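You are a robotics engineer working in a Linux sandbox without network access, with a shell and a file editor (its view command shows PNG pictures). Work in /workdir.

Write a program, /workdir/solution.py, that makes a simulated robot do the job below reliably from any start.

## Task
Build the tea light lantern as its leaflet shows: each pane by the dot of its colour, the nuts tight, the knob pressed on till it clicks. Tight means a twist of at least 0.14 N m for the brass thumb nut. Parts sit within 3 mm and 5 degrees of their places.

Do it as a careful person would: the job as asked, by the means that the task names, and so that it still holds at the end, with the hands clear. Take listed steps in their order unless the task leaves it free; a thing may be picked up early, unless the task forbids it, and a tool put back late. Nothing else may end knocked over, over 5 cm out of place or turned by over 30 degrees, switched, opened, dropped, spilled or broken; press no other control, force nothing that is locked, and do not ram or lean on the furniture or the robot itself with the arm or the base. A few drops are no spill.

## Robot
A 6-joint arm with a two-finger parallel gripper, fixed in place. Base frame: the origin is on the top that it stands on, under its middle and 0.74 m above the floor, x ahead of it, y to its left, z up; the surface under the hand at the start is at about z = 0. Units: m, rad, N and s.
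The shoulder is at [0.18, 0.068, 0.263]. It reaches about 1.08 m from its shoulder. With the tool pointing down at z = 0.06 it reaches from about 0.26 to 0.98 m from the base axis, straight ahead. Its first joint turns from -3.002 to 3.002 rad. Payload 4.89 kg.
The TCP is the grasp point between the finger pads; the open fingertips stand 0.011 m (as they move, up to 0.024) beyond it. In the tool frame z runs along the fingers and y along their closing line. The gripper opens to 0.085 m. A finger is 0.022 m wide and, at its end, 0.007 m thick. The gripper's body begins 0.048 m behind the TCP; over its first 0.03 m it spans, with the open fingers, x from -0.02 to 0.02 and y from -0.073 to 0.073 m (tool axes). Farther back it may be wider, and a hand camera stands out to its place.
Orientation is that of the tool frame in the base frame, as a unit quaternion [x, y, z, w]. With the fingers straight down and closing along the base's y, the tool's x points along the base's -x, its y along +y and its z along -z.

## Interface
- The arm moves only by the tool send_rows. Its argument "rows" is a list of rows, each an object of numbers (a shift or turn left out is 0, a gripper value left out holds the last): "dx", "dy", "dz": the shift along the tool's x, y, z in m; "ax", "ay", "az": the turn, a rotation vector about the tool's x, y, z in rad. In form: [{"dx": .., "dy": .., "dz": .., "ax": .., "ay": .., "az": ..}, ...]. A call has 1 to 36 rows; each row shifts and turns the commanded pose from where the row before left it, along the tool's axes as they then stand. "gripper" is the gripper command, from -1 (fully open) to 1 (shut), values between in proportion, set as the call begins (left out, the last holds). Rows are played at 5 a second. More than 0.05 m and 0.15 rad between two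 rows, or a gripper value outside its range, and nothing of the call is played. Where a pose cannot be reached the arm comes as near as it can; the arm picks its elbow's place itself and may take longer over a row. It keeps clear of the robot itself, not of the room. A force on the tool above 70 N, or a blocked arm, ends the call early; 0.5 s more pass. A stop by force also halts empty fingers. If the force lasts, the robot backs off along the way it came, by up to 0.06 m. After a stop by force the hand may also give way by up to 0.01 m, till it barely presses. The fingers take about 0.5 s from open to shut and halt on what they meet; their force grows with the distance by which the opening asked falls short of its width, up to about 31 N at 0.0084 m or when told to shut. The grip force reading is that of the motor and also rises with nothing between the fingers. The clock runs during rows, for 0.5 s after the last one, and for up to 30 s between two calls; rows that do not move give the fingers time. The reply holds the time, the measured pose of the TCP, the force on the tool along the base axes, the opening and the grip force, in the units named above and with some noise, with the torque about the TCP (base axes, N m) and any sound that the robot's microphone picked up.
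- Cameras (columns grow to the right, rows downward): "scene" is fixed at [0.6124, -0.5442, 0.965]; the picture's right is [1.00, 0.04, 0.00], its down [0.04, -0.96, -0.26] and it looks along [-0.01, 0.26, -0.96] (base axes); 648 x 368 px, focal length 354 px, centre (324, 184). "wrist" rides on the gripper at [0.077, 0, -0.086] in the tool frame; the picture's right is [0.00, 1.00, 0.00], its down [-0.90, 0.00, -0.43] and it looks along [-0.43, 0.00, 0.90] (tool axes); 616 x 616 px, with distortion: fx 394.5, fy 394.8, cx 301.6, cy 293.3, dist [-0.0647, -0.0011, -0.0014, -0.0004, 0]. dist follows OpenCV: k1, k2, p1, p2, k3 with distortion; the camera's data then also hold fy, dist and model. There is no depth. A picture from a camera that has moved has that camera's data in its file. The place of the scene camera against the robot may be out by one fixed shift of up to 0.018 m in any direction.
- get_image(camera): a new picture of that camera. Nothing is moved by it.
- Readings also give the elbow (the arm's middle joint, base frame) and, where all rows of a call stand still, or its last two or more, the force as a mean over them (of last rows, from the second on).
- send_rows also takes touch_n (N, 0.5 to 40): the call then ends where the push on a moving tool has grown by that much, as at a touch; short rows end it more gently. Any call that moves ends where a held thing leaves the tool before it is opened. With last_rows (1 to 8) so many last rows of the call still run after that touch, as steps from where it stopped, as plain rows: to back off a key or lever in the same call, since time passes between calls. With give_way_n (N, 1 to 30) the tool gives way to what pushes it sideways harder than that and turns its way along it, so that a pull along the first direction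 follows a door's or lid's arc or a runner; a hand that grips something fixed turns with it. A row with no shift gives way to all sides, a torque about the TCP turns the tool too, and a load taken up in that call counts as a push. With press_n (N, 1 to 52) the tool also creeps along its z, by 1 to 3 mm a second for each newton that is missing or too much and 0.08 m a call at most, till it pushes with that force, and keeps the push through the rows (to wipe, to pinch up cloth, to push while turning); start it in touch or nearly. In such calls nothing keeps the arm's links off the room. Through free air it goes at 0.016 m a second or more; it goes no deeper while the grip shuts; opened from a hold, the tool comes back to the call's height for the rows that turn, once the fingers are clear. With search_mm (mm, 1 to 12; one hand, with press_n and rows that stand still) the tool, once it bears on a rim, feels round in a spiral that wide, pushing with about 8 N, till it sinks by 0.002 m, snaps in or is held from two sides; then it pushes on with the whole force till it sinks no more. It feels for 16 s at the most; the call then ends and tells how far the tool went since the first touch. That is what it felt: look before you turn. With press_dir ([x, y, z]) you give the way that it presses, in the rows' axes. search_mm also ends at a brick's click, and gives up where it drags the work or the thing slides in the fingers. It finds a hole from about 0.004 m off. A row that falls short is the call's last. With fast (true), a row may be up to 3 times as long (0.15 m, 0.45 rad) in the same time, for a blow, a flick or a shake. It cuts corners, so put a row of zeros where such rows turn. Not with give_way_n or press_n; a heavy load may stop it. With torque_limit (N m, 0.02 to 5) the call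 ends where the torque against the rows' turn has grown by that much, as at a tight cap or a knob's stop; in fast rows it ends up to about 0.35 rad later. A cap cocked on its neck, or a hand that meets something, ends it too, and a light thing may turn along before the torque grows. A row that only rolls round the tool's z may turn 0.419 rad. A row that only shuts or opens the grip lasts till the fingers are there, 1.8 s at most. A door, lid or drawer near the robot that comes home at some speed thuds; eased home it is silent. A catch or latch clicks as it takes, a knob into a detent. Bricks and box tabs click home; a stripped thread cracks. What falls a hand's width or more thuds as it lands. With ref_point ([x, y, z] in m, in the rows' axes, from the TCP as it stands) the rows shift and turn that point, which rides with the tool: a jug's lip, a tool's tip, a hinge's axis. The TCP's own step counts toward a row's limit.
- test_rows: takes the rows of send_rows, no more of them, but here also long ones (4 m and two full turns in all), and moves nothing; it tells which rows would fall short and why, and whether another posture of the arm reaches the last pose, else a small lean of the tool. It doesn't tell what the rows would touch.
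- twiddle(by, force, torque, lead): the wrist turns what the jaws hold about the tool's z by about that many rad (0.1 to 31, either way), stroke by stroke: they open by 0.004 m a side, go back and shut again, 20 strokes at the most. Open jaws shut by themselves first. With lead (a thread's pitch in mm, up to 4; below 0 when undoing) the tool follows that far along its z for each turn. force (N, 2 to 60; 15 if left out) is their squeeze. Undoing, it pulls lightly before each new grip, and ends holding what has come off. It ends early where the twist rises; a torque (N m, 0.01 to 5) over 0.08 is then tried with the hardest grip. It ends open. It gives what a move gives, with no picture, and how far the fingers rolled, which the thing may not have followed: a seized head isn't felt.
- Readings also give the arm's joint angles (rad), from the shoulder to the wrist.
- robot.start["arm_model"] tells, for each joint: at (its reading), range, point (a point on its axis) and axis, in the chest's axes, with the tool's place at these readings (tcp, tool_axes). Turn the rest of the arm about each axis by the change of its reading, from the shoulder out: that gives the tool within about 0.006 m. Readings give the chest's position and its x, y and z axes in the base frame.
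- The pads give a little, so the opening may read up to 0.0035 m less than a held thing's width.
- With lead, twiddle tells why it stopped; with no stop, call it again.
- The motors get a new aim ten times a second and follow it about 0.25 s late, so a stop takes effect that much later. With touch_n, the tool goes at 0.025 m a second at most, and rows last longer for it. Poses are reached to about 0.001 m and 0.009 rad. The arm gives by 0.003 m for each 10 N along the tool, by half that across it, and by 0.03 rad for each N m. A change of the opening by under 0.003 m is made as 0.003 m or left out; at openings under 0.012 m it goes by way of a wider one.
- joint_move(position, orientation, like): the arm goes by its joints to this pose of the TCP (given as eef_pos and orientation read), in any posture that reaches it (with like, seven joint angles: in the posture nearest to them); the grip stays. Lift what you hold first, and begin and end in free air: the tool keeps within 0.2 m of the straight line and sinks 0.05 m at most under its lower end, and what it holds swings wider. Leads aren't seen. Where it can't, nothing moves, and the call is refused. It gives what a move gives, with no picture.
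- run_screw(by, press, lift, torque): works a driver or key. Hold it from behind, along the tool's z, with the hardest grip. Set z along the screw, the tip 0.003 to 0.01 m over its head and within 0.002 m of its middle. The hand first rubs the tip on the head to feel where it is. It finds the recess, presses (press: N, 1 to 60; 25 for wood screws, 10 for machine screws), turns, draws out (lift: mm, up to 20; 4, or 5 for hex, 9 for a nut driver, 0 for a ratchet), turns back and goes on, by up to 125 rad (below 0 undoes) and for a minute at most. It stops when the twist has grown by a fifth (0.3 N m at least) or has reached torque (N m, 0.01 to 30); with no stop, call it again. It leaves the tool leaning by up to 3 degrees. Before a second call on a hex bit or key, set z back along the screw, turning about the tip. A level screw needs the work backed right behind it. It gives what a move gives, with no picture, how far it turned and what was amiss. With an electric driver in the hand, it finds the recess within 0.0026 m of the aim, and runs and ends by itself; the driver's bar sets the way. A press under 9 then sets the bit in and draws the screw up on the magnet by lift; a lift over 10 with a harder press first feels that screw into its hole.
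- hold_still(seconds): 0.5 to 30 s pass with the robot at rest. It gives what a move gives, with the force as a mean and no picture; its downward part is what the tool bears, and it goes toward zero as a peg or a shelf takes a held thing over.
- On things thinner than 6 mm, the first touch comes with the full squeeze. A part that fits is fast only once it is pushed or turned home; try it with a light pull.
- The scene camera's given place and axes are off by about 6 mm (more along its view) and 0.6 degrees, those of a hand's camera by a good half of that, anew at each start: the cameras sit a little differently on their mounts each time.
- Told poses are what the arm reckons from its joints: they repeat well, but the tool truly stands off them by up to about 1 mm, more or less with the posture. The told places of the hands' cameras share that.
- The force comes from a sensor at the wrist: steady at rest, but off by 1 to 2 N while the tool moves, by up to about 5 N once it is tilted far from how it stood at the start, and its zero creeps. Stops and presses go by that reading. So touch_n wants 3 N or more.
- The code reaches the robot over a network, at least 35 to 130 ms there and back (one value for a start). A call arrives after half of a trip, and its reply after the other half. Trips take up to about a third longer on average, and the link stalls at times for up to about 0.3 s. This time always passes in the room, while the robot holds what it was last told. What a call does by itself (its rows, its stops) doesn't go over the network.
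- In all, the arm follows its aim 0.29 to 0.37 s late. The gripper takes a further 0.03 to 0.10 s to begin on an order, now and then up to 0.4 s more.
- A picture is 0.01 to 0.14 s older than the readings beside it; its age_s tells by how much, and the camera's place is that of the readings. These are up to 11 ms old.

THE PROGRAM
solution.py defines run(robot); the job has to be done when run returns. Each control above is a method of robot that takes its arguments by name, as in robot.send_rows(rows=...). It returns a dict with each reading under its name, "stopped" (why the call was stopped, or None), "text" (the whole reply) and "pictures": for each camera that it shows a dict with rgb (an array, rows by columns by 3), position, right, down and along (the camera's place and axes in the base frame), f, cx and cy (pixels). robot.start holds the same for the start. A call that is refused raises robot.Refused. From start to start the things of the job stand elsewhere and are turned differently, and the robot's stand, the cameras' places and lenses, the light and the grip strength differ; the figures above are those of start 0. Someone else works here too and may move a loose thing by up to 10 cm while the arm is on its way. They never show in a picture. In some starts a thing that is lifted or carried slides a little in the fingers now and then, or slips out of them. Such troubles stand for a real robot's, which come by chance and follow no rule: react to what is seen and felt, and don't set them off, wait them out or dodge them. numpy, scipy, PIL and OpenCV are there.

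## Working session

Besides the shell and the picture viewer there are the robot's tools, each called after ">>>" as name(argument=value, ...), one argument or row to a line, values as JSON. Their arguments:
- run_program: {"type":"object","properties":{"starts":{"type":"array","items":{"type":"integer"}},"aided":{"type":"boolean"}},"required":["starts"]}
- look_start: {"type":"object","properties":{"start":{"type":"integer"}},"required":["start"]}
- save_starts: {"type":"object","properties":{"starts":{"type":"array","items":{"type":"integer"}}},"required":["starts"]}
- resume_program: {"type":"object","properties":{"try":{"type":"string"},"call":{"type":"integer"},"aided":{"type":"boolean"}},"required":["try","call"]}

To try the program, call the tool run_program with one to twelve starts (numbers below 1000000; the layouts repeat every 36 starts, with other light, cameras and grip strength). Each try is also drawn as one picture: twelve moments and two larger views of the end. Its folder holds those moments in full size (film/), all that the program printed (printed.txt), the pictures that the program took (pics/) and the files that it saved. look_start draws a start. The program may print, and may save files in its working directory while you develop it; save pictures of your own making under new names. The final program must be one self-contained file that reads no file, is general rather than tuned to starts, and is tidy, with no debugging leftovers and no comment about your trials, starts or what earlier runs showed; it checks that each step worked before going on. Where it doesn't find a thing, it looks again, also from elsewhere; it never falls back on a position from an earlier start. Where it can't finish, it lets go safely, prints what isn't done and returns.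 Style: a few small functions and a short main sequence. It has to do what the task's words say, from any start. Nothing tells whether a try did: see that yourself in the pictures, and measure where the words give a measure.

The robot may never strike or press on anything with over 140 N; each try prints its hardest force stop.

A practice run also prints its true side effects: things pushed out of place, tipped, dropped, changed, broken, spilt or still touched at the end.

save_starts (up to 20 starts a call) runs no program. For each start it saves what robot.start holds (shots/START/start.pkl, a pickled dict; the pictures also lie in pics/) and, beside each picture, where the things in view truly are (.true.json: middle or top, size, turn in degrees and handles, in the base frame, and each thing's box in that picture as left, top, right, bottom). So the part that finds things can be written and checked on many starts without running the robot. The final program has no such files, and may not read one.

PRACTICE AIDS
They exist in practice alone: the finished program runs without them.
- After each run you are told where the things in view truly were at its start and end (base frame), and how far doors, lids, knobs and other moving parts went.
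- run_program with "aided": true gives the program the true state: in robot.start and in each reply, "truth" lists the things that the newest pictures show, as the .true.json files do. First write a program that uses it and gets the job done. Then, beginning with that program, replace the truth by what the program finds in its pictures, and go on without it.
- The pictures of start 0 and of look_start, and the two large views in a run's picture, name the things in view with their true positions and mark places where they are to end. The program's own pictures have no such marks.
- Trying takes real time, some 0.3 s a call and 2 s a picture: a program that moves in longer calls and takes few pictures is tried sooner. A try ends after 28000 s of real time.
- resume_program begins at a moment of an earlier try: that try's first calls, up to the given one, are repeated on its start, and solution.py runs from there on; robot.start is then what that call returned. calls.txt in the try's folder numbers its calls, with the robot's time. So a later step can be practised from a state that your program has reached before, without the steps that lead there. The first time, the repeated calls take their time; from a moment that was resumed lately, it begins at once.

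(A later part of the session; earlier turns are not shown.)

```bash
cd /workdir && ls runs/062_start159 | head; cat runs/062_start159/printed.txt; cat src/g_main.py src/f_work.py
```

```text
calls.txt
film
film.png
pics
printed.txt
solution.py
Trying again: the post slipped out of the fingers.
Trying again: the nut has gone from its place.
Trying again: the nut slipped out of the fingers.
Trying again: the nut slipped out of the fingers.
Trying again: the cowl slipped out of the fingers.
Trying again: the knob has gone from its place.
Trying again: the knob has gone from its place.
Trying again: the knob has gone from its place.
Trying again: the knob has gone from its place.
Trying again: the knob has gone from its place.
Trying again: the knob has gone from its place.
Not done: the knob has gone from its place, so the lantern has only 17 of its parts.


# ---------------------------------------------------------------- the job

ATTEMPTS = 7


def leaflet(dots):
    """The steps in their order: the part, its seat on the base and the height at which it begins to go in."""
    return [(COASTER, flat(z=17), 20), (HOLDER, flat(z=25.5), 30), (TEA_LIGHT, flat(z=27.5), 39),
            *[(POST, flat(x, y, 17, k * PI / 2), ROD_TOP) for k, (x, y) in enumerate(CORNERS)],
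            *[(pane, flat(yaw=dots[pane.colour] * PI / 2) @ flat(ROD, 0, 20.5, PI / 2), 95) for pane in PANES],
            (FRAME, flat(z=95), ROD_TOP),
            *[(NUT, flat(*CORNERS[k], NUT_START), ROD_TOP) for k in (0, 2, 1, 3)],
            (COWL, flat(z=98), 105), (KNOB, flat(z=141.5), 148)]


def get_bearings(bench):
    """Finds the base, starting where the scene camera looks, and then the loose parts."""
    scene = camera_pose(bench.robot.start["pictures"]["scene"])
    guess = bearing(scene[:3, 3] - scene[:3, 2] * scene[2, 3] / scene[2, 2])
    for attempts_left in (2, 1, 0):
        bench.lantern.pose = bench.find_base(guess)
        try:
            bench.study_base()
            break
        except Trouble:
            if not attempts_left:
                raise
    bench.take_stock()


def make_room(bench):
    """Moves the small parts away that the hand could hardly get at once the lantern has grown beside them."""
    finished, small = Thing(Lantern(), bench.lantern.pose), (NUT, COWL, KNOB)
    for shape, seat, _ in leaflet(bench.dots):
        finished.shape.add(shape, seat)
    if any(bench.lacking(part) for part in small):
        bench.seek(bench.survey(80))
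    for thing in [thing for thing in bench.loose if thing.shape.part in small]:
        if not any(reachable(tool) and clearance(hand_points(tool, opening), [finished]) > 8
                   for cost, (tool, opening) in grasps(thing) if cost < 0.1):
            note("hemmed in", thing.shape.name, thing.pose[:2, 3])  # dev
            pick(bench, thing, None)
            regrip(bench)


def take(bench, part, seat):
    """Gets a part into the fingers so that it can be set on its seat; gives the seat in the turn that suits."""
    for _ in range(6):
        if not bench.held:
            pick(bench, bench.find(part, seat), seat)
        for turned_seat in placings(bench, bench.held.shape, bench.hold, seat) if not bench.held.shape.tilt else []:
            if bench.route(bench.lantern.pose @ turned_seat @ inv(bench.hold)):
                return turned_seat
        regrip(bench)
    raise Trouble(f"no grasp of the {part.name} suits its place")


def check_seated(bench, shape, seat):
    """Looks whether a part has stayed on its seat, and whether a post has its grooves the right way."""
    views, goal = [bench.look()], bench.lantern.pose @ seat
    place, score = match(views, shape, goal, 2, others=bench.things())
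    note("  left", (inv(goal) @ place)[:3, 3], score, has_colour(views, shape, place))  # dev
    show(views[0], shape, place)  # dev
    if score < POOR_FIT and not has_colour(views, shape, place):
        raise Trouble(f"the {shape.name} did not stay in its place")
    if shape is POST and abs(yaw_of(inv(goal) @ locate(views, POST, place, bench.things(), 2)[0])) > PI / 4:
        raise Trouble("the post's grooves face the wrong way")


def fit_part(bench, shape, seat, entry):
    """One step of the leaflet."""
    turned_seat = take(bench, shape, seat)
    note("  seat", turned_seat[:3, 3], yaw_of(turned_seat) / DEG)  # dev
    thing = bench.held
    bench.arm.sounds = ""
    insert(bench, turned_seat, entry)
    done = True
    if shape is NUT:
        done, seat = screw_down(bench), raised(seat, FRAME_TOP - seat[2, 3])
    release(bench)
    bench.forget(thing)
    if shape in FEELING_HEIGHTS and not feel_top(bench, shape, seat):
        raise Trouble(f"the {shape.name} does not sit right")
    if shape is KNOB:
        done = press_home(bench, turned_seat)
    check_seated(bench, shape, seat)
    if not done:
        bench.faults.append(f"the {shape.name} is not home")
    bench.lantern.shape.add(shape, seat)


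def recover(bench):
    """Makes a fresh start: a held thing is gripped anew; else the place of the trouble is looked at again."""
    if bench.held:
        regrip(bench)
    else:
        point = bench.arm.pose[:3, 3]
        bench.move(raised(bench.arm.aim, 70))
        bench.arm.grip(FULL_GAP)
        bench.review(point)


def carry_out(bench, action, *arguments):
    """Does something, with several fresh starts after trouble."""
    for attempt in range(ATTEMPTS):
        try:
            if attempt:
                recover(bench)
            return action(bench, *arguments)
        except Trouble as trouble:
            note("TROUBLE", trouble)  # dev
            dev_trouble(bench, trouble)  # dev
            if attempt == ATTEMPTS - 1:
                raise
            print(f"Trying again: {trouble}.")


def withdraw(bench):
    """Puts down what is still held, if need be on whatever is under it, and takes the hand clear."""
    with contextlib.suppress(Trouble):
        if bench.held:
            set_down(bench)
    with contextlib.suppress(Trouble):
        if bench.held:
            lower(bench, -10, 3, 5)
            release(bench)
    bench.arm.move(raised(bench.arm.aim, max(30, 260 - bench.arm.aim[2, 3])))


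def run(robot):
    bench = Bench(robot)
    dev_begin(bench)  # dev
    try:
        if not bench.dots:  # dev
            get_bearings(bench)
        if not bench.lantern.shape.parts:  # dev
            with contextlib.suppress(Trouble):
                carry_out(bench, make_room)
        checkpoint(bench)  # dev
        for step in leaflet(bench.dots)[len(bench.lantern.shape.parts):DEV_STOP]:
            carry_out(bench, fit_part, *step)
            checkpoint(bench)  # dev
    except (Trouble, robot.Refused) as trouble:
        bench.faults.append(f"{trouble}, so the lantern has only {len(bench.lantern.shape.parts)} of its parts")
    withdraw(bench)
    print("Not done: " + "; ".join(bench.faults) + "." if bench.faults else "The lantern is built.")


# ---------------------------------------------------------------- choosing grasps and places

FRAME_WALL = 45.8
EDGE_GRIP_DROP = 44  # fingers on a pane's side edges have to stay above the rods; the grooves guide it from there
NUT_START, PITCH = 111, 1  # the height at which a nut meets its thread, and its way per turn
FIRST_TURN, TIGHT = 2.2, 0.2  # rad by which a nut is started, and N m at which it is left
FEELING_HEIGHTS = {COASTER: 8.5, HOLDER: 2, **{pane: pane.height for pane in PANES}}
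SPIRAL = [(0, 0), (0, 1.1), (0, -1.1), (1.2, 0), (-1.2, 0), *circle(2.1, count=8)]


def clearance(points, things):
    """How near the points come to any of the things."""
    gaps = [30.0]
    for thing in things:
        near = norm(points[:, :2] - thing.pose[:2, 3], axis=1) < thing.shape.radius + 30
        gaps.extend(thing.distance(points[near]))
    return min(gaps)


def doubt(points, views):
    """Grows with the points behind and under which no picture has shown the bare table; the low ones count most."""
    points = points[points[:, 2] < 250][::3]
    heights = points[:, 2]
    unseen, covered = colour_share(views, "table", np.array([points, points * (1, 1, 0)]))[0] == 0
    return (4 * np.average(unseen, weights=np.where(heights < 120, 3, 1)) + 4 * covered[heights < 160].mean()
            + np.log1p(unseen @ (heights < 40)))


def strain(tool):
    """Grows as a pose nears the end of the arm's range or the robot's own body."""
    first, roll, spare = posture(tool)
    wrist = norm((tool[:2, 3] - WRIST_TO_TCP * tool[:2, 2]) - (FIRST_AXIS, 0))
    return abs(roll) / 8 + max(0, 295 - wrist) / 4 + max(0, -1.88 - first) * 40 + max(0, 10 - spare) / 5


def grasp_at(shape, x, y, lean):
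    """The tool pose that grips a shape at a spot, with a lean."""
    width, tips, corners = shape.grip
    return pointing((x, y, max(tips, corners + 11 * abs(np.sin(lean)))), 0, lean) @ flat(z=-fingertip(width))


def grasps(thing):
    """Tool poses that would hold a thing, with the opening on the way in. Leaning, narrow or skewed ones cost."""
    shape = thing.shape
    squat = shape.part in (NUT, KNOB) and shape.period > 0
    yaws = np.arange(0, 2 * PI, PI if shape.period == PI else PI / 2 if shape.period and not squat else PI / 12)
    yaws += PI / 2 * (shape is POST_BY_ENDS)
    places = {FRAME: [(0, FRAME_WALL), (0, -FRAME_WALL)], LYING_POST: [(x, 0) for x in range(-30, 31, 15)],
              **{pane: [(18, 0)] for pane in FLAT_PANES}}
    tight = 18 if shape in STANDING_PANES else 9
    leans, fits = np.arange(-60, 61, 6) * DEG, {(18, 0), (tight, 0), (tight, 5), (tight, -5)}
    for lean, yaw, (x, y), (spare, shift) in itertools.product(leans, yaws, places.get(shape, [(0, 0)]), fits):
        x += shift - np.clip(lean * 25, -14, 14) * (shape in PANES) + 3.5 * np.sign(lean) * (shape.tilt == 180)
        tool = thing.pose @ flat(yaw=yaw) @ grasp_at(shape, x, y, lean)
        cost = 12 * abs(lean) + (18 - spare) / 4 + abs(shift) / 2 + 60 * squat * abs(np.sin(2 * yaw))
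        yield cost, (tool, shape.grip[0] + spare)


def placings(bench, shape, hold, seat):
    """The turns in which a thing held like this can be set on its seat; the best comes first."""
    if shape is NUT and (tilt_of(hold) < PI - 3 * DEG or abs(hold[0, 3]) > 2.5):
        return []
    if shape is not shape.part:
        seat = raised(seat, EDGE_GRIP_DROP) @ inv(shape.rest)
    found = []
    first = 0 if shape.period else -yaw_of(inv(hold))
    for yaw in first + np.arange(0, 2 * PI, shape.period or PI / 4):
        tool = bench.lantern.pose @ seat @ flat(yaw=yaw) @ inv(hold)
        if reachable(tool) and reachable(raised(tool, 140 - seat[2, 3])):
            room = clearance(hand_points(tool, shape.grip[0] + 8), [bench.lantern])
            if room > 1.2:
                found.append((max(0, 5 - room) + strain(tool), yaw))
    return [seat @ flat(yaw=yaw) for _, yaw in sorted(found)]


@functools.cache
def tipped_back(shape, degrees):
    return Tipped(shape.part, shape.tilt - degrees, shape.waist, shape.grip[0])


def overturns(shape, hold):
    """A fallen thing's shape and hold after turns about the pads that bring it to its next rest; the greatest first."""
    yaws = (0, PI) if shape.part in PANES else (0,) if shape.period else yaw_of(inv(hold)) + np.array((0, PI))
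    for degrees, yaw in itertools.product((0,) if shape.part in PANES else (0, 5, 10, 15), yaws):
        after = tipped_back(shape, min(shape.tilt, 90) - (degrees // 3 if shape.part is POST else degrees))
        new_hold = hold @ flat(yaw=yaw) @ shape.rest @ inv(after.rest)
        palm = apply(inv(new_hold), HAND_BODY)
        tips = apply(inv(new_hold), np.vstack(fingers(round(shape.grip[0]))))
        if palm[:, 2].min() > 4 and tips[:, 2].min() > -1.5 and tilt_of(new_hold) > PI - 66 * DEG:
            yield after, new_hold


def sequel(bench, shape, hold, seat):
    """What it costs later on to hold a thing like this."""
    if not shape.tilt:
        return 0 if seat is None or placings(bench, shape, hold, seat) else 6
    for after, new_hold in overturns(shape, hold):
        return 8 * (PI - tilt_of(new_hold)) ** 2 + (after.tilt - max(0, shape.tilt - 90)) / 4
    return 23


def sight_line(bench, tool, thing):
    """Points on the way from the camera to a thing."""
    return np.linspace((tool @ bench.seat)[:3, 3], thing.middle(), 16)


def blocked_before(bench, tool):
    """How often the fingers have met something in about this pose."""
    return sum(norm((tool - bump)[:3, 3]) < 30 and abs(tool[:3, 1] @ bump[:3, 1]) > 0.9 for bump in bench.bumps)


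def plan_grasp(bench, thing, seat):
    """The best grasp that the arm can get to, its opening, and the way to the pose from which to look first."""
    def judge(tool, opening):
        if not (reachable(tool) and reachable(raised(tool, bench.lantern.shape.top() + HEADROOM))):
            return None
        points = hand_points(tool, opening)
        if clearance(points, others) < 1 or points[:, 2].min() < 0.5:
            return None
        room = min(clearance(points, others), clearance(apply(tool, HAND_BODY), others) - 6)
        hidden = sum(max(0, 10 - clearance(sight_line(bench, raised(tool, z), thing), others)) for z in (0, 80))
        return (doubt(points, bench.overview) + np.interp(room, (-5, 1, 12), (45, 2.5, 0))
                + hidden / 8 * (thing.shape not in STANDING_PANES) + strain(tool) + 15 * blocked_before(bench, tool)
                + sequel(bench, thing.shape, inv(tool) @ thing.pose, seat))

    others = bench.things(but=thing)
    for tool, opening in itertools.islice(best_first(list(grasps(thing)), judge), 60):
        way = bench.route(raised(tool, 80))
        if way and bench.arm.can_pass(*way, tool):
            note("grasp", thing.shape.name, thing.shape.tilt, tool[:3, 3], "posture", np.array(posture(tool)), "lean", (PI - tilt_of(tool)) / DEG, "way", len(way), "opening", opening, "hold x", (inv(tool) @ thing.pose)[0, 3])  # dev
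            return tool, opening, way
    if thing.shape is LYING_POST:
        thing.shape = POST_BY_ENDS
        return plan_grasp(bench, thing, seat)
    raise Trouble(f"the {thing.shape.name} is out of reach")


def free_places(bench):
    """Poses on the bare table at which the held thing can be put down and taken up again; the best comes first."""
    def judge(place):
        cost = 0
        for tool in (place @ inv(bench.hold), place @ grasp_at(shape, 0, 0, -min(shape.tilt, 90) * DEG / 2)):
            points = hand_points(tool, shape.grip[0] + 18)
            room = clearance(points, others)
            if room < 5 or points[:, 2].min() < -5 or not reachable(tool) or not reachable(raised(tool, 140)):
                return None
            cost += 2 * doubt(points, bench.overview) + (30 - room) / 10 + strain(tool)
        return cost

    shape, others, options = bench.held.shape, bench.things(but=bench.held), []
    middle, radii = bearing(bench.lantern.pose[:2, 3]), (8, shape.radius, shape.radius + 20, shape.radius + 55)
    turns = np.arange(0, 2 * PI, PI / 4) if shape.tilt or tilt_of(bench.hold) < PI - 0.3 else (0,)
    for distance, yaw in itertools.product(range(370, 800, 30), middle + np.arange(-0.84, 0.85, 0.06)):
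        spot = heading(yaw) * distance
< truncated lines 323-332 >
...-------- handling

def approach(bench, thing, seat):
    """Goes over a loose thing and measures it from there; gives the tool pose for the grasp and the opening."""
    tool, opening, way = plan_grasp(bench, thing, seat)
    shape, planned = thing.shape, thing.pose
    if not bench.move(*way, gripper=-1.0):
        raise Trouble(f"the way to the {shape.name} was blocked")
    views = []
    for aside in (45, -45) if shape in STANDING_PANES else (0,):
        if aside:
            bench.move(way[-1] @ flat(y=aside, z=-20))
        views.append(bench.look())
    if not bench.recognise(views, thing, 8):
        raise Trouble(f"the {shape.name} has gone from its place")
    if shape in STANDING_PANES and not has_colour(views, shape, thing.pose):
        bench.forget(thing)
        raise Trouble(f"what stands there is not the {shape.name}")
    if abs(yaw_of(inv(planned) @ thing.pose)) > 0.3:
        return approach(bench, thing, seat)
    return thing.pose @ inv(planned) @ tool, opening


def straddle(bench, tool):
    """Gets the fingers round a flat pane, which is hardly narrower than they open; tells whether that worked.

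    One finger comes down beside the pane and nudges it along while the other is let down.
    """
    def canted(degrees, aside, height):
        return hinge @ pose((0, aside, height), (-degrees * DEG, 0, 0)) @ inv(hinge) @ tool

    corner = min(apply(tool, [(x, FULL_GAP / 2, fingertip(FULL_GAP)) for x in (-11, 11)]), key=lambda point: point[2])
    hinge = flat(*corner, bearing(tool[:3, 1]) - PI / 2)
    bench.move(canted(4, 3, 4), step=4, touch_n=6)
    bench.move(canted(4, 3, -5), step=0.7, touch_n=3)
    level = (bench.arm.pose - canted(4, 3, 0))[2, 3] + 0.9
    note("  straddle", level, bench.arm.reply["ft_force"])  # dev
    bench.move(canted(4, 3, level), canted(4, -1, level), step=2)
    arrived = bench.move(canted(0, -3.5, level), step=0.5, touch_n=8)
    note("  straddled", arrived, (inv(hinge) @ bench.arm.pose @ inv(tool) @ hinge)[:3, 3], bench.arm.reply["ft_force"])  # dev
    return level < 1.5 and arrived


def pick(bench, thing, seat):
    """Takes a loose thing, after a last look with the fingers round it, and lifts it."""
    tool, opening = approach(bench, thing, seat)
    arm, shape = bench.arm, thing.shape
    width, tips, _ = shape.grip
    arm.grip(opening)
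    bench.move(raised(tool, 80))
    arrived = bench.move(raised(tool, shape.height - tips + 8), step=5, touch_n=6)
    arm.settle()
    if not (arrived and (straddle(bench, tool) if shape in FLAT_PANES else bench.move(tool, step=4, touch_n=6))):
        bench.bumps.append(tool)
        raise Trouble(f"the fingers met something beside the {shape.name}")
    if shape.part not in PANES:
        arm.settle()
        before = thing.pose
        if not bench.recognise([bench.look()], thing, 5) or norm((thing.pose - before)[:3, 3]) > 3:
            raise Trouble(f"the {shape.name} has gone from its place")
    if shape in STANDING_PANES:
        arm.settle()
    arm.grip(width - (4 if shape.part is TEA_LIGHT else 10 if shape in FLAT_PANES else 5))
    note("  closed", width, arm.asked, arm.gap, arm.reply["grasp_force"])  # dev
    if arm.empty() or arm.gap > width + (1.2 if shape is NUT else 2.5):
        arm.grip(opening)
        bench.forget(thing)
        raise Trouble(f"the fingers did not close on the {shape.name} as they should")
    take_hold(bench, thing)
    bench.move(raised(arm.aim, 25), step=8)


def take_hold(bench, thing):
    """Measures how the fingers have closed on a thing."""
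    view, shape = bench.look(), thing.shape
    place = view.tool @ squared(shape, inv(view.tool) @ thing.pose)
    if shape in FLAT_PANES:
        place, _ = locate([view], shape, thing.pose, bench.things(but=thing), 8)
        place = nearest_turn(place, flat(yaw=bearing((view.tool - place)[:2, 3])), PI) @ shape.rest
        shape = thing.shape = tipped_back(shape, 90)
        place = place @ inv(shape.rest)
    elif shape in UPENDED_PANES:
        place = place @ flat(yaw=PI * (place[:3, 0] @ view.tool[:3, 2] > 0)) @ shape.rest
        shape = thing.shape = shape.part
    elif shape not in PANES:
        along_pads = flat(*place[:3, 3], bearing(view.tool[:3, 1]) + PI / 2)
        place = refine([view], shape, place, (2, 0, 0, 0, 0, 0), bench.things(but=thing), along_pads)
    note("  hold moved", view.tool[:3, :3].T @ (place - thing.pose)[:3, 3], turn_of(inv(thing.pose) @ place) / DEG, match([view], shape, place, 0)[1])  # dev
    bench.held, bench.hold, bench.origin = thing, inv(view.tool) @ place, place
    bench.imprint = Imprint(view, shape, place)


def squared(shape, hold):
    """A hold as the shut pads enforce it: midway between them, with its faces flat on them."""
    closing = np.round(hold[1, :3]) if shape.period else unit(hold[1, :3] * (1, 1, 0))
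    pads = flat(z=12)
    hold = pads @ pose(turn=swing(hold[:3, :3] @ closing, np.array([0, 1.0, 0]))) @ inv(pads) @ hold
    hold[1, 3] = np.sign(hold[1, 3]) * FRAME_WALL * (shape is FRAME)
    return hold


def check_hold(bench, view):
    """Notices where the held thing has slid in the fingers. A post that hangs askew would jam on its rod."""
    hold, score = follow(view, bench.imprint, bench.hold)
    slide = view.tool[:3, :3] @ (hold - bench.hold)[:3, 3]
    note("  hold", (hold - bench.hold)[:3, 3], turn_of(hold @ inv(bench.hold)) / DEG, score, "gap", bench.arm.gap)  # dev
    show(view, bench.held.shape, view.tool @ hold)  # dev
    if score > GOOD_FIT and (norm(slide[:2]) > 1.3 or abs(slide[2]) > 2):
        note("  SLID")  # dev
        bench.hold = hold
        if bench.held.shape is POST:
            raise Trouble("the post has slid in the fingers")
    bench.held.pose = view.tool @ bench.hold


def line_up(bench, goal):
    """Brings the held thing's foot exactly to a pose."""
    arm = bench.arm
    bench.move(goal @ inv(bench.hold), step=15)
    for _ in range(5):
        miss = (goal - arm.pose @ bench.hold)[:3, 3]
        if abs(miss[:2]).max() < 0.58:
            break
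        bench.move(pose(np.round(miss) * (1, 1, 0)) @ arm.aim)
    note("  miss", miss, _)  # dev


def foot_height(bench):
    return (bench.arm.pose @ bench.hold)[2, 3] - bench.lantern.pose[2, 3]


def lower(bench, height, step, force):
    """Lowers the held thing's foot to a height; tells whether it got there without touching."""
    depth = foot_height(bench) - height
    arrived = depth < 0.5 or bench.move(raised(bench.arm.aim, -depth), step=step, touch_n=force)
    note("  lower", height, arrived, "foot", (inv(bench.lantern.pose) @ bench.arm.pose @ bench.hold)[:3, 3], np.array(bench.arm.reply["ft_force"]))  # dev
    return arrived


def sink(bench, entry, floor):
    """Feels the held thing in past an entry and down onto a floor; tells whether it rests there.

    A pane may have slid down in the fingers unseen, so it may come to rest early.
    """
    early = 26 if bench.held.shape in PANES else 2.3
    if lower(bench, max(entry - 4, floor + 1), 1, 4) and lower(bench, floor + 6, 2, 6):
        lower(bench, floor - 6, 1, 6)
    if floor + 1.5 < foot_height(bench) < max(entry - 3, floor + 4):
        lower(bench, floor - 6, 1, 10)
    return foot_height(bench) - floor < early


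def start_thread(bench):
    """Turns the held nut under a light push and tries it with a light pull; tells whether it has caught."""
    bench.arm.act(bench.robot.send_rows(rows=[{"az": FIRST_TURN / 8}] * 8, press_n=2))
    note("  started", foot_height(bench), posture(bench.arm.pose)[1], bench.arm.reply["ft_force"])  # dev
    return not bench.move(raised(bench.arm.aim, 7), step=0.7, touch_n=6)


def sight(bench):
    """Checks the hold and the lantern's place in a new picture."""
    view = bench.look()
    if bench.held.shape not in PANES:
        check_hold(bench, view)
    bench.locate_lantern(view)


def insert(bench, seat, entry):
    """Sets the held thing on its seat, feeling round in a spiral where it catches on the rim."""
    shape = bench.held.shape
    over = raised(seat, entry + 5 - seat[2, 3])
    high = raised(seat, bench.lantern.shape.top() + HEADROOM - seat[2, 3])
    if not bench.travel(bench.lantern.pose @ high @ inv(bench.hold)):
        raise Trouble("the way to the lantern was blocked")
    sight(bench)
    bench.move(bench.lantern.pose @ high @ inv(bench.hold))
    if shape in PANES:
        line_up(bench, bench.lantern.pose @ raised(over, 25))
    if not bench.move(bench.lantern.pose @ raised(over, 3) @ inv(bench.hold), step=4, touch_n=5):
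        raise Trouble(f"the {shape.name} met something over the lantern")
    for attempt, offset in enumerate(SPIRAL[:5] if shape in PANES else SPIRAL):
        if attempt % 3 == 0:
            sight(bench)
        line_up(bench, bench.lantern.pose @ over @ flat(*offset))
        if sink(bench, entry, seat[2, 3]) and (shape is not NUT or start_thread(bench)):
            return
        stuck_inside = shape in (POST, *PANES) and foot_height(bench) < entry - 12
        bench.move(raised(bench.arm.aim, entry + 5 - foot_height(bench)), step=8)
        if stuck_inside:
            break
    raise Trouble(f"the {shape.name} would not go into its place")


def release(bench):
    """Opens the fingers a little and draws them up, clear of the thing."""
    thing, bench.held = bench.held, None
    thing.pose = bench.arm.pose @ bench.hold
    bench.arm.grip(thing.shape.grip[0] + 8)
    bench.move(raised(bench.arm.aim, 10), raised(bench.arm.aim, 70))
    bench.arm.grip(FULL_GAP)


def touch_down(bench, places):
    """Lowers the held thing onto the first of the places that the arm can get to, and gives that place."""
    for place in places:
        way = bench.route(raised(place, 90) @ inv(bench.hold))
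        if way and bench.arm.can_pass(*way, place @ inv(bench.hold)):
            note("touch down", bench.held.shape.name, bench.held.shape.tilt, place[:3, 3], "lean", 180 - tilt_of(bench.hold) / DEG)  # dev
            if bench.move(*way) and lower(bench, place[2, 3] + 30, 5, 6):
                line_up(bench, raised(place, 30))
                if lower(bench, place[2, 3] + 6, 3, 5):
                    lower(bench, place[2, 3] - 12, 1, 5)
                return place
    raise Trouble(f"there is no place to put the {bench.held.shape.name} down")


def set_down(bench):
    """Puts the held thing on the bare table or back where it was; a pane rather goes back into its rack."""
    thing, places, back = bench.held, free_places(bench), [bench.origin, bench.origin @ flat(yaw=PI)]
    place = touch_down(bench, back + places if thing.shape in PANES else places + back[:1])
    release(bench)
    thing.pose = flat(*thing.pose[:2, 3], place[2, 3], yaw_of(place))


def stand_up(bench):
    """Turns the held, fallen thing as far upright as the hand can, puts it down and sees how it comes to rest."""
    thing = bench.held
    for shape, hold in [*overturns(thing.shape, bench.hold), (thing.shape, bench.hold)]:
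        thing.shape, bench.hold = shape, hold
        if places := free_places(bench):
            break
    touch_down(bench, places)
    release(bench)
    bench.forget(thing)
    bench.inspect(thing.middle(), apply(thing.pose, (-100, 0, 0)))
    if bench.lacking(thing.shape.part):
        bench.review(thing.middle())


def square_up(bench):
    """Stands the held pane on the table between loose fingers and grips it anew, straight from above."""
    arm, shape = bench.arm, bench.held.shape
    place = flat(*touch_down(bench, free_places(bench))[:3, 3], bearing(arm.aim[:3, 1]) - PI / 2)
    thing, bench.held = bench.held, None
    arm.grip(12)
    bench.move(place @ grasp_at(shape, 0, 0, 0), step=4, turn_step=0.06)
    arm.settle()
    arm.grip(0)
    view = bench.look()
    place = slide_to_tint(view, view.tool @ squared(shape, inv(view.tool) @ place))
    note("  squared up", (inv(view.tool) @ place)[:3, 3])  # dev
    bench.held, bench.hold = thing, inv(view.tool) @ place
    bench.move(raised(arm.aim, 30), step=8)


def lay_flat(bench):
    """Lays a pane that is held by its side edges on the table again."""
    thing = bench.held
    lying = FLAT_PANES[PANES.index(thing.shape.part)]
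    thing.shape, bench.hold = lying, bench.hold @ thing.shape.rest @ inv(lying.rest)
    set_down(bench)


def regrip(bench):
    shape = bench.held.shape
    if shape.part in PANES:
        (square_up if shape in PANES else lay_flat)(bench)
    else:
        (set_down if shape is shape.part else stand_up)(bench)


def feel_top(bench, shape, seat):
    """Feels with the shut fingers whether the pane or cup on a seat is all the way down."""
    arm = bench.arm
    top = bench.lantern.pose @ raised(seat, FEELING_HEIGHTS[shape])
    tools = sorted((top @ flat(yaw=yaw) @ pointing((0, 3.5, fingertip(0)), 0)
                    for yaw in np.arange(0, 2 * PI, shape.period or PI / 2)),
                   key=lambda tool: norm(turn_of(inv(arm.aim) @ tool)))
    arm.grip(0)
    tool = next((tool for tool in tools if bench.travel(raised(tool, 45))), None)
    if tool is None:
        raise Trouble(f"the top of the {shape.name} is out of reach")
    if bench.move(raised(tool, 5), step=4, touch_n=10):
        bench.move(raised(tool, -6), step=1, touch_n=4)
    height = (arm.pose - tool)[2, 3]
    note("  top", height)  # dev
    bench.move(raised(tool, 60))
    arm.grip(FULL_GAP)
    return -3 < height < 1.6


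def press_home(bench, seat):
    """Presses on the knob with the shut fingers, harder each time; tells whether it clicked."""
    arm = bench.arm
    top = bench.lantern.pose @ raised(seat, KNOB.height + fingertip(0))
    tool = min((pointing(top[:3, 3], yaw_of(top) + yaw) for yaw in (0, PI)), key=strain)
    arm.grip(0)
    if not bench.travel(raised(tool, 12)):
        raise Trouble("the way to the knob was blocked")
    arm.settle()
    bench.move(raised(tool, -5), step=1.5, touch_n=4)
    for force in (12, 22, 32, 42, 50):
        if "snap" not in arm.sounds:
            arm.act(bench.robot.send_rows(rows=[{"dz": 0.0}] * 8, press_n=force))
            note("  press", force, arm.pose[2, 3] - tool[2, 3], arm.reply["ft_force"], arm.sounds)  # dev
    bench.move(raised(arm.aim, 70))
    arm.grip(FULL_GAP)
    return "snap" in arm.sounds


def screw_down(bench):
    """Turns the started nut down from a fresh grip that bears no load; tells whether it is tight on the frame."""
    arm = bench.arm
    arm.grip(NUT.grip[0] + 10)
    arm.move(arm.aim @ flat(yaw=-FIRST_TURN), turn_step=0.3)
    turn = FIRST_TURN
    for _ in range(6):
        reply = arm.act(bench.robot.twiddle(by=20, force=15, torque=TIGHT, lead=PITCH))
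        turn += reply["fingers rolled"]
        note("  twiddle", turn, foot_height(bench), reply["stopped"], arm.sounds)  # dev
        if reply["stopped"] and "torque asked" in reply["stopped"]:
            return NUT_START - PITCH * turn / (2 * PI) < FRAME_TOP + 1
        if arm.gap < NUT.grip[0] / 2:
            break
    return False
```

```bash
cd /workdir && cat src/e_bench.py
```

```text
# ---------------------------------------------------------------- the bench

# The loose parts: how many there are of each and how high they stand before the work begins.
KIT = {FRAME: (1, 12), COWL: (1, 0), POST: (4, 0), **{pane: (1, 6) for pane in PANES},
       HOLDER: (1, 0), COASTER: (1, 0), TEA_LIGHT: (1, 0), NUT: (4, 0), KNOB: (1, 0)}
GOOD_FIT, FAIR_FIT, POOR_FIT = 0.42, 0.33, 0.24
HEADROOM, TALLEST, WORK_AREA = 28, 290, 560


class Bench:
    """The arm, its camera and what they know of the things on the table."""

    def __init__(self, robot):
        self.robot, self.arm = robot, Arm(robot)
        self.told_seat = inv(self.arm.pose) @ camera_pose(robot.start["pictures"]["wrist"])
        self.seat, self.wood = self.told_seat, WOOD
        self.lantern = Thing(Lantern(), flat(z=-1000))
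        self.loose, self.racks, self.dots = [], {}, {}
        self.overview, self.bumps, self.inspected, self.faults = [], [], [], []
        self.held = self.hold = self.imprint = self.map = None
        self.origin = flat()

    def things(self, but=None):
        return [thing for thing in [self.lantern, *self.loose, *self.racks.values()] if thing is not but]

    def known(self, part):
        return [thing for thing in self.loose if thing.shape.part is part]

    def lacking(self, part):
        """How many of a part are neither built in nor known on the table."""
        return KIT[part][0] - sum(thing.shape.part is part for thing in self.loose + self.lantern.shape.parts)

    def put(self, thing, place):
        """Notes where a loose thing is; a pane that stands in the rack tells where that is."""
        thing.pose = place
        if thing not in self.loose:
            self.loose.append(thing)
        if thing.shape in PANES and abs(place[2, 3] - KIT[thing.shape][1]) < 3:
            self.racks[thing.shape] = Thing(RACK, flat(*place[:2, 3], 0, yaw_of(place)))

    def forget(self, thing):
        """Gives up a loose thing's place; it may turn up anywhere now."""
        self.loose.remove(thing)
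        self.inspected = []

    def look(self):
        reply = self.robot.get_image(camera="wrist")
        picture = reply["pictures"]["wrist"]
        view = View(picture, camera_pose(picture) @ inv(self.told_seat), self.seat, self.arm.gap, self.wood)
        if self.held:
            self.held.pose = view.tool @ self.hold
        snap(self, view, reply)  # dev
        return view

    def move(self, *goals, **options):
        """Moves the tool and tells whether it arrived; notices when a held thing is lost on the way."""
        arrived = self.arm.move(*goals, **options)
        if not arrived: note("    stop", self.arm.pose[:3, 3], "gap", self.arm.gap, self.arm.reply["stopped"], self.arm.sounds[-30:])  # dev
        if self.held and (self.arm.empty() or "left the tool" in (self.arm.reply["stopped"] or "")):
            lost, self.held = self.held, None
            self.forget(lost)
            note("SLIP", lost.shape.name, "at", (self.arm.pose @ self.hold - self.origin)[:3, 3], self.arm.asked, self.arm.gap, self.arm.reply["grasp_force"])  # dev
            raise Trouble(f"the {lost.shape.name} slipped out of the fingers")
        return arrived

    def safe_height(self, way):
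        """How high the tool has to be for the hand and its load to clear everything along a way."""
        load = apply(self.hold, self.held.shape.edges[:, :3]) if self.held else np.zeros((0, 3))
        poses = [way[0]] + [tool for start, end in zip(way, way[1:]) for tool in between(start, end, 2000, 0.3)]
        bulks = [np.vstack([hand_points(tool, 0), hand_points(tool, FULL_GAP), apply(tool, load)]) for tool in poses]
        depths = [tool[2, 3] - bulk[:, 2].min() for tool, bulk in zip(poses, bulks)]
        return self.lantern.shape.top() + HEADROOM + max(depths)

    def route(self, goal):
        """Waypoints to a pose over the top of everything, or None where the arm cannot go there."""
        start = self.arm.aim
        if not reachable(goal):
            return None
        if norm(goal[:2, 3] - start[:2, 3]) < 15 and norm(turn_of(inv(goal) @ start)) < 0.15:
            return [goal] if self.arm.can_pass(goal) else None
        turn = wrap(bearing(goal[:2, 3]) - bearing(start[:2, 3]))
        middle = bearing(start[:2, 3]) + turn / 2
        for detour in ([], [pointing(heading(middle) * 520 + UP * max(start[2, 3], goal[2, 3]), middle)],
                       [flat(yaw=turn / 3) @ start], [flat(yaw=-turn / 3) @ goal],
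                       [flat(yaw=turn / 3) @ start, pointing(heading(middle) * 560, middle)]):
            height = self.safe_height([start, *detour, goal])
            way = [raised(tool, max(0, height - tool[2, 3])) for tool in (start, *detour, goal)] + [goal]
            if self.arm.can_pass(*way):
                return way
        return None

    def travel(self, goal):
        """Goes to a pose over the top of everything; tells whether the arm could."""
        way = self.route(goal)
        arrived = way is not None and self.move(*way)
        if way and self.arm.reply["stopped"]:
            raise Trouble("the hand met something on its way")
        return arrived

    def over_table(self, points):
        """Whether all the points lie over the open table, where nothing tall stands."""
        return self.map is None or sample(self.map, (points[:, :2] + MAP_SPAN) / MAP_CELL, cv2.INTER_NEAREST).all()

    def look_at(self, point, distance, yaw, leans=(-15, 0, -30, 15, 30)):
        """A picture with a point a little above its middle, from the first lean that is safe and within reach."""
        for farther, lean in itertools.product((1, 1.3, 1.7) if distance < 350 else (1,), leans):
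            tool = pointing((0, 0, 0), yaw, lean * DEG)
            tool[:3, 3] = point - apply(tool @ self.seat, np.array((0, -0.12, 1)) * distance * farther)
            tool = raised(tool, max(0, self.safe_height([tool]) - tool[2, 3]))
            hand = hand_points(tool, FULL_GAP)
            if self.over_table(hand[hand[:, 2] < TALLEST]) and self.travel(tool):
                return self.look()
        note("    no view of", point, distance, yaw)  # dev
        return None

    def find_base(self, guess):
        """Looks for the base, beginning at a bearing and going on to both sides."""
        for turn in (0, 25, -25, 55, -55, 90, -90, 125, -125):
            yaw = guess + turn * DEG
            if not self.travel(pointing(heading(yaw) * 480 + UP * 380, yaw)):
                continue
            view = self.look()
            for spot in itertools.islice(spots([view], BASE, heading(yaw) * 650, 500, 0), 2):
                place, score = search([view], self.lantern.shape, flat(*spot), 25)
                if FAIR_FIT < score < 0.55 and (closer := self.look_at(spot, 380, bearing(spot))):
                    place, score = search([closer], self.lantern.shape, place, 25)
                note("base", place[:2, 3], score)  # dev
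                if score > (GOOD_FIT if self.dots else 0.55):
                    return place
        raise Trouble("the base was not found")

    def study_base(self):
        """Looks at the base from all round: that gives the camera's seat, the wood's tone and the dots."""
        top = apply(self.lantern.pose, UP * PLATE_TOP)
        ways = [(0, -15), (-75, 10), (-160, -15), (60, 10), (130, -15)]
        views = [self.look_at(top, 285, bearing(top) + yaw * DEG, (lean, 0, -25)) for yaw, lean in ways]
        views = [view for view in views if view]
        if len(views) < 3:
            raise Trouble("the base could not be seen from all round")
        correction, place = calibrate(views, self.lantern.pose)
        for view in views:
            view.pose = view.tool @ self.seat @ correction
        note("seat", correction[:3, 3], turn_of(correction) * 1000, place[:3, 3], yaw_of(place) / DEG, [match([view], BASE, place, 0)[1] for view in views])  # dev
        if min(match([view], BASE, place, 0)[1] for view in views) < 0.5:
            raise Trouble("the base could not be measured")
        self.seat, self.lantern.pose = self.seat @ correction, flat(*place[:3, 3], yaw_of(place))
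        change = tone(views, place, np.vstack([circle(radius) for radius in (115, 135, 155)]), 0)
        for view in views:
            view.tones -= change
        self.wood, self.overview = self.wood + change, [view.table_only() for view in views]
        tones = np.array([tone(views, place, circle(3, DOT * x, DOT * y, 8), PLATE_TOP)[1:] for x, y in SIDES])
        order = min(itertools.permutations(DOT_TONES), key=lambda names: norm(tones - [DOT_TONES[n] for n in names]))
        self.dots = {colour: side for side, colour in enumerate(order)}

    def locate_lantern(self, view):
        """Measures where the lantern stands now; looks for it where it has been moved."""
        before = self.lantern.pose
        place, score = locate([view], self.lantern.shape, before, self.loose, 5)
        note("  lantern", (inv(before) @ place)[:3, 3], yaw_of(inv(before) @ place) / DEG, score)  # dev
        if score > POOR_FIT:
            self.lantern.pose = place
            return
        show(view, self.lantern.shape, place)  # dev
        self.lantern.pose = nearest_turn(self.find_base(bearing(before[:2, 3])), before, BASE.period)
        raise Trouble("the lantern had been moved")

    def survey(self, shift=0):
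        """Pictures of the whole work area."""
        yaw, distance = bearing(self.lantern.pose[:2, 3]), norm(self.lantern.pose[:2, 3])
        stations = [(distance + 130, -150, 10), (distance / 2 + 170, -150, -10), (290, -130, -25),
                    (290, 130, -25), (distance / 2 + 170, 150, -10), (distance + 130, 150, 10)]
        views = [self.look_at(heading(yaw) * (ahead - shift) + heading(yaw + PI / 2) * (aside - shift), 450, yaw,
                              (lean, lean - 15, lean + 15)) for ahead, aside, lean in stations]
        views = [view for view in views if view]
        self.overview[5:11] = [view.table_only() for view in views]
        return views

    def look_round(self, point, distance, turns):
        """Pictures of a place from several sides, as far round as the arm gets."""
        views = []
        for turn, lean in turns:
            tries = (self.look_at(point, distance, bearing(point) + turn * share, (lean, -10, -25, 20, 35))
                     for share in (1, 0.6, 0.3))
            views += itertools.islice(filter(None, tries), 1)
        self.overview[11:] = self.overview[11:][-5:] + [view.table_only() for view in views]
        return views

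    def levels(self):
        """The heights at which a dropped thing may come to rest."""
        tops = {COASTER: (8.5, 13), HOLDER: (2, 13), FRAME: (10,)}
        built = [part.pose[2, 3] + z for part in self.lantern.shape.parts for z in tops.get(part.shape, ())]
        return [0, PLATE_TOP, *built]

    def has_footing(self, point):
        """Whether a thing could stand at a point: low over the table, or on the lantern."""
        return self.over_table(point[None]) if point[2] <= PLATE_TOP else self.lantern.distance(point - 4 * UP) < 9

    def is_new(self, point):
        """Whether a point belongs to no known thing. A built-in pane is so thin that it needs a margin."""
        panes = [part for part in self.lantern.shape.parts if part.shape in PANES]
        return (all(thing.distance(point) > 0 for thing in self.things())
                and all(thing.distance([*point[:2], thing.middle()[2]]) > 3 for thing in self.loose)
                and all(pane.distance(apply(inv(self.lantern.pose), point)) > 6 for pane in panes))

    def candidates(self, views, shapes, levels, centre, span):
        """The new things of these shapes that the pictures may show, each with its fit; the best comes first."""
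        found = []
        for shape, level in {(shape, level) for shape in shapes for level in (KIT[shape.part][1], *levels)}:
            leads = (spot for spot in spots(views, shape, centre, span, level)
                     if norm((spot - self.lantern.pose[:3, 3])[:2]) < WORK_AREA and self.has_footing(spot)
                     and self.is_new(spot + UP * shape.height / 2))
            for spot in itertools.islice(leads, self.lacking(shape.part) + 2):
                if nearest := facing(views, spot + UP * shape.height / 2):
                    place, score = search(nearest, shape, flat(*spot), max(10, shape.radius / 2), self.things())
                    if score > POOR_FIT and has_colour(nearest, shape, place):
                        found.append((score / shape.contrast, Thing(shape, place)))
        found.sort(key=lambda pair: -pair[0])
        note("candidates", *["%s t%d %s %.2f;" % (t.shape.name, t.shape.tilt, t.pose[:3, 3].round(), s) for s, t in found[:24]])  # dev
        return found

    def accept(self, candidates):
        for score, thing in candidates:
            if score > GOOD_FIT and self.lacking(thing.shape.part) and self.is_new(thing.middle()):
                note("accept", thing.shape.name, thing.shape.tilt, thing.pose[:3, 3], yaw_of(thing.pose) / DEG, score)  # dev
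                self.put(thing, thing.pose)

    def missing(self):
        """The parts that are neither built in nor known on the table, in every way that they may lie."""
        return [shape for shape in [*KIT, *FALLEN] if self.lacking(shape.part)]

    def inspect(self, point, before, far_views=()):
        """Looks closely at a place for a missing part.

        Where no picture tells its ends apart, a part on its side has its foot towards where it was before.
        """
        self.inspected.append(point)
        views = self.look_round(point, 220, [(-1.6, 10), (0, -10), (1.2, 10)])
        views += facing(far_views, point, 2) if len(views) < 2 else []
        candidates = self.candidates(views, self.missing(), (6, 12, *self.levels()), point, 60)
        for thing in {thing.shape: thing for _, thing in reversed(candidates)}.values():
            if thing.shape.part not in (NUT, KNOB):
                place, score = locate_aslant(views, thing.shape, thing.pose, self.things())
                note("  aslant", thing.shape.name, thing.shape.tilt, place[:3, 3], tilt_of(place) / DEG, score)  # dev
                candidates.append((score - 0.04, Thing(thing.shape, place)))
        for _, thing in candidates:
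            if thing.shape in (LYING_POST, *WHEELS):
                thing.pose = nearest_turn(thing.pose, flat(yaw=bearing(thing.pose[:2, 3] - before[:2])), PI)
        self.accept((score, right_way_up(views, thing, self.things()))
                    for score, thing in sorted(candidates, key=lambda pair: -pair[0]))

    def seek(self, views):
        """Follows up what may be a missing part in pictures from afar."""
        self.map = open_table(self.overview, self.things())
        for _, thing in self.candidates(views, self.missing(), self.levels(), self.lantern.pose[:3, 3], WORK_AREA)[:12]:
            point = thing.middle()
            if self.lacking(thing.shape.part) and self.is_new(point) and all(
                    norm((point - seen)[:2]) > 25 for seen in self.inspected):
                self.inspect(point, self.origin[:3, 3], views)

    def search_top(self, frame, part):
        """Looks for a part that may have dropped onto the loose frame. It may be of the same wood, so edges decide."""
        views = self.look_round(frame.middle(), 260, [(-1.6, 10), (0, -10), (1.2, 10)])
        others, fits = self.things(), []
        for shape in [shape for shape in self.missing() if shape.part is part]:
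            for x, y in itertools.product((-40, 0, 40), repeat=2):
                place, score = search(views, shape, frame.pose @ flat(x, y, FRAME.height), 21, others)
                fits.append((score / shape.contrast * has_colour(views, shape, place), Thing(shape, place)))
        score, thing = max(fits, key=lambda fit: fit[0])
        note("  on the frame", *["t%d %s %.2f;" % (t.shape.tilt, t.pose[:3, 3].round(), s) for s, t in sorted(fits, key=lambda f: -f[0])[:8]])  # dev
        if score > GOOD_FIT:
            self.loose.append(right_way_up(views, thing, others))

    def take_stock(self):
        """Finds the parts as they have been laid out; the first pane tells where the others are likely to stand."""
        views = self.survey()
        for shape in KIT:
            racks = [rack for rack in self.racks.values() if shape in PANES]
            centre, span = (racks[0], 130) if racks else (self.lantern, WORK_AREA)
            self.accept(self.candidates(views, [shape], (), centre.pose[:3, 3], span))
        self.seek(views)

    def recognise(self, views, thing, reach):
        """Measures a loose thing anew; forgets it where the pictures do not show it at its place."""
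        place, score = locate(views, thing.shape, thing.pose, self.things(but=thing), reach)
        note("  see", thing.shape.name, (inv(thing.pose) @ place)[:3, 3], turn_of(inv(thing.pose) @ place) / DEG, score, colour_share(views, thing.shape.colour, apply(place, thing.shape.inside))[0].mean())  # dev
        show(views[0], thing.shape, place)  # dev
        if score / thing.shape.contrast > (FAIR_FIT if has_colour(views, thing.shape, place) else GOOD_FIT + 0.03):
            self.put(thing, place)
            return True
        self.forget(thing)
        return False

    def review(self, point):
        """Looks at a place from two sides, and brings up to date what is known of the things round it."""
        point = np.array([*point[:2], 20])
        views = self.look_round(point, 340, [(-0.6, -10), (0.6, -10)])
        for thing in list(self.loose):
            if norm(thing.middle() - point) < 150 and len(facing(views, thing.middle())) == 2:
                self.recognise(views, thing, 8)
        self.seek(views)

    def find(self, part, seat):
        """A loose one of a part: one that has dropped onto its seat, else the nearest, preferably standing."""
        stray = Thing(part, self.lantern.pose @ seat)
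        if self.lacking(part):
            views = self.look_round(stray.middle(), 260, [(-0.6, 0), (0.6, 0)])
            if has_colour(views, part, stray.pose):
                self.loose.append(stray)
                self.recognise(views, stray, 4)
        for shift in (0, 80, -80):
            if not self.known(part):
                self.seek(self.survey(shift))
        for frame in self.known(FRAME) if not self.known(part) else []:
            self.search_top(frame, part)
        if not self.known(part):
            raise Trouble(f"no {part.name} was found")
        return min(self.known(part), key=lambda thing: (thing.shape.tilt, norm(thing.middle() - stray.middle())))
```

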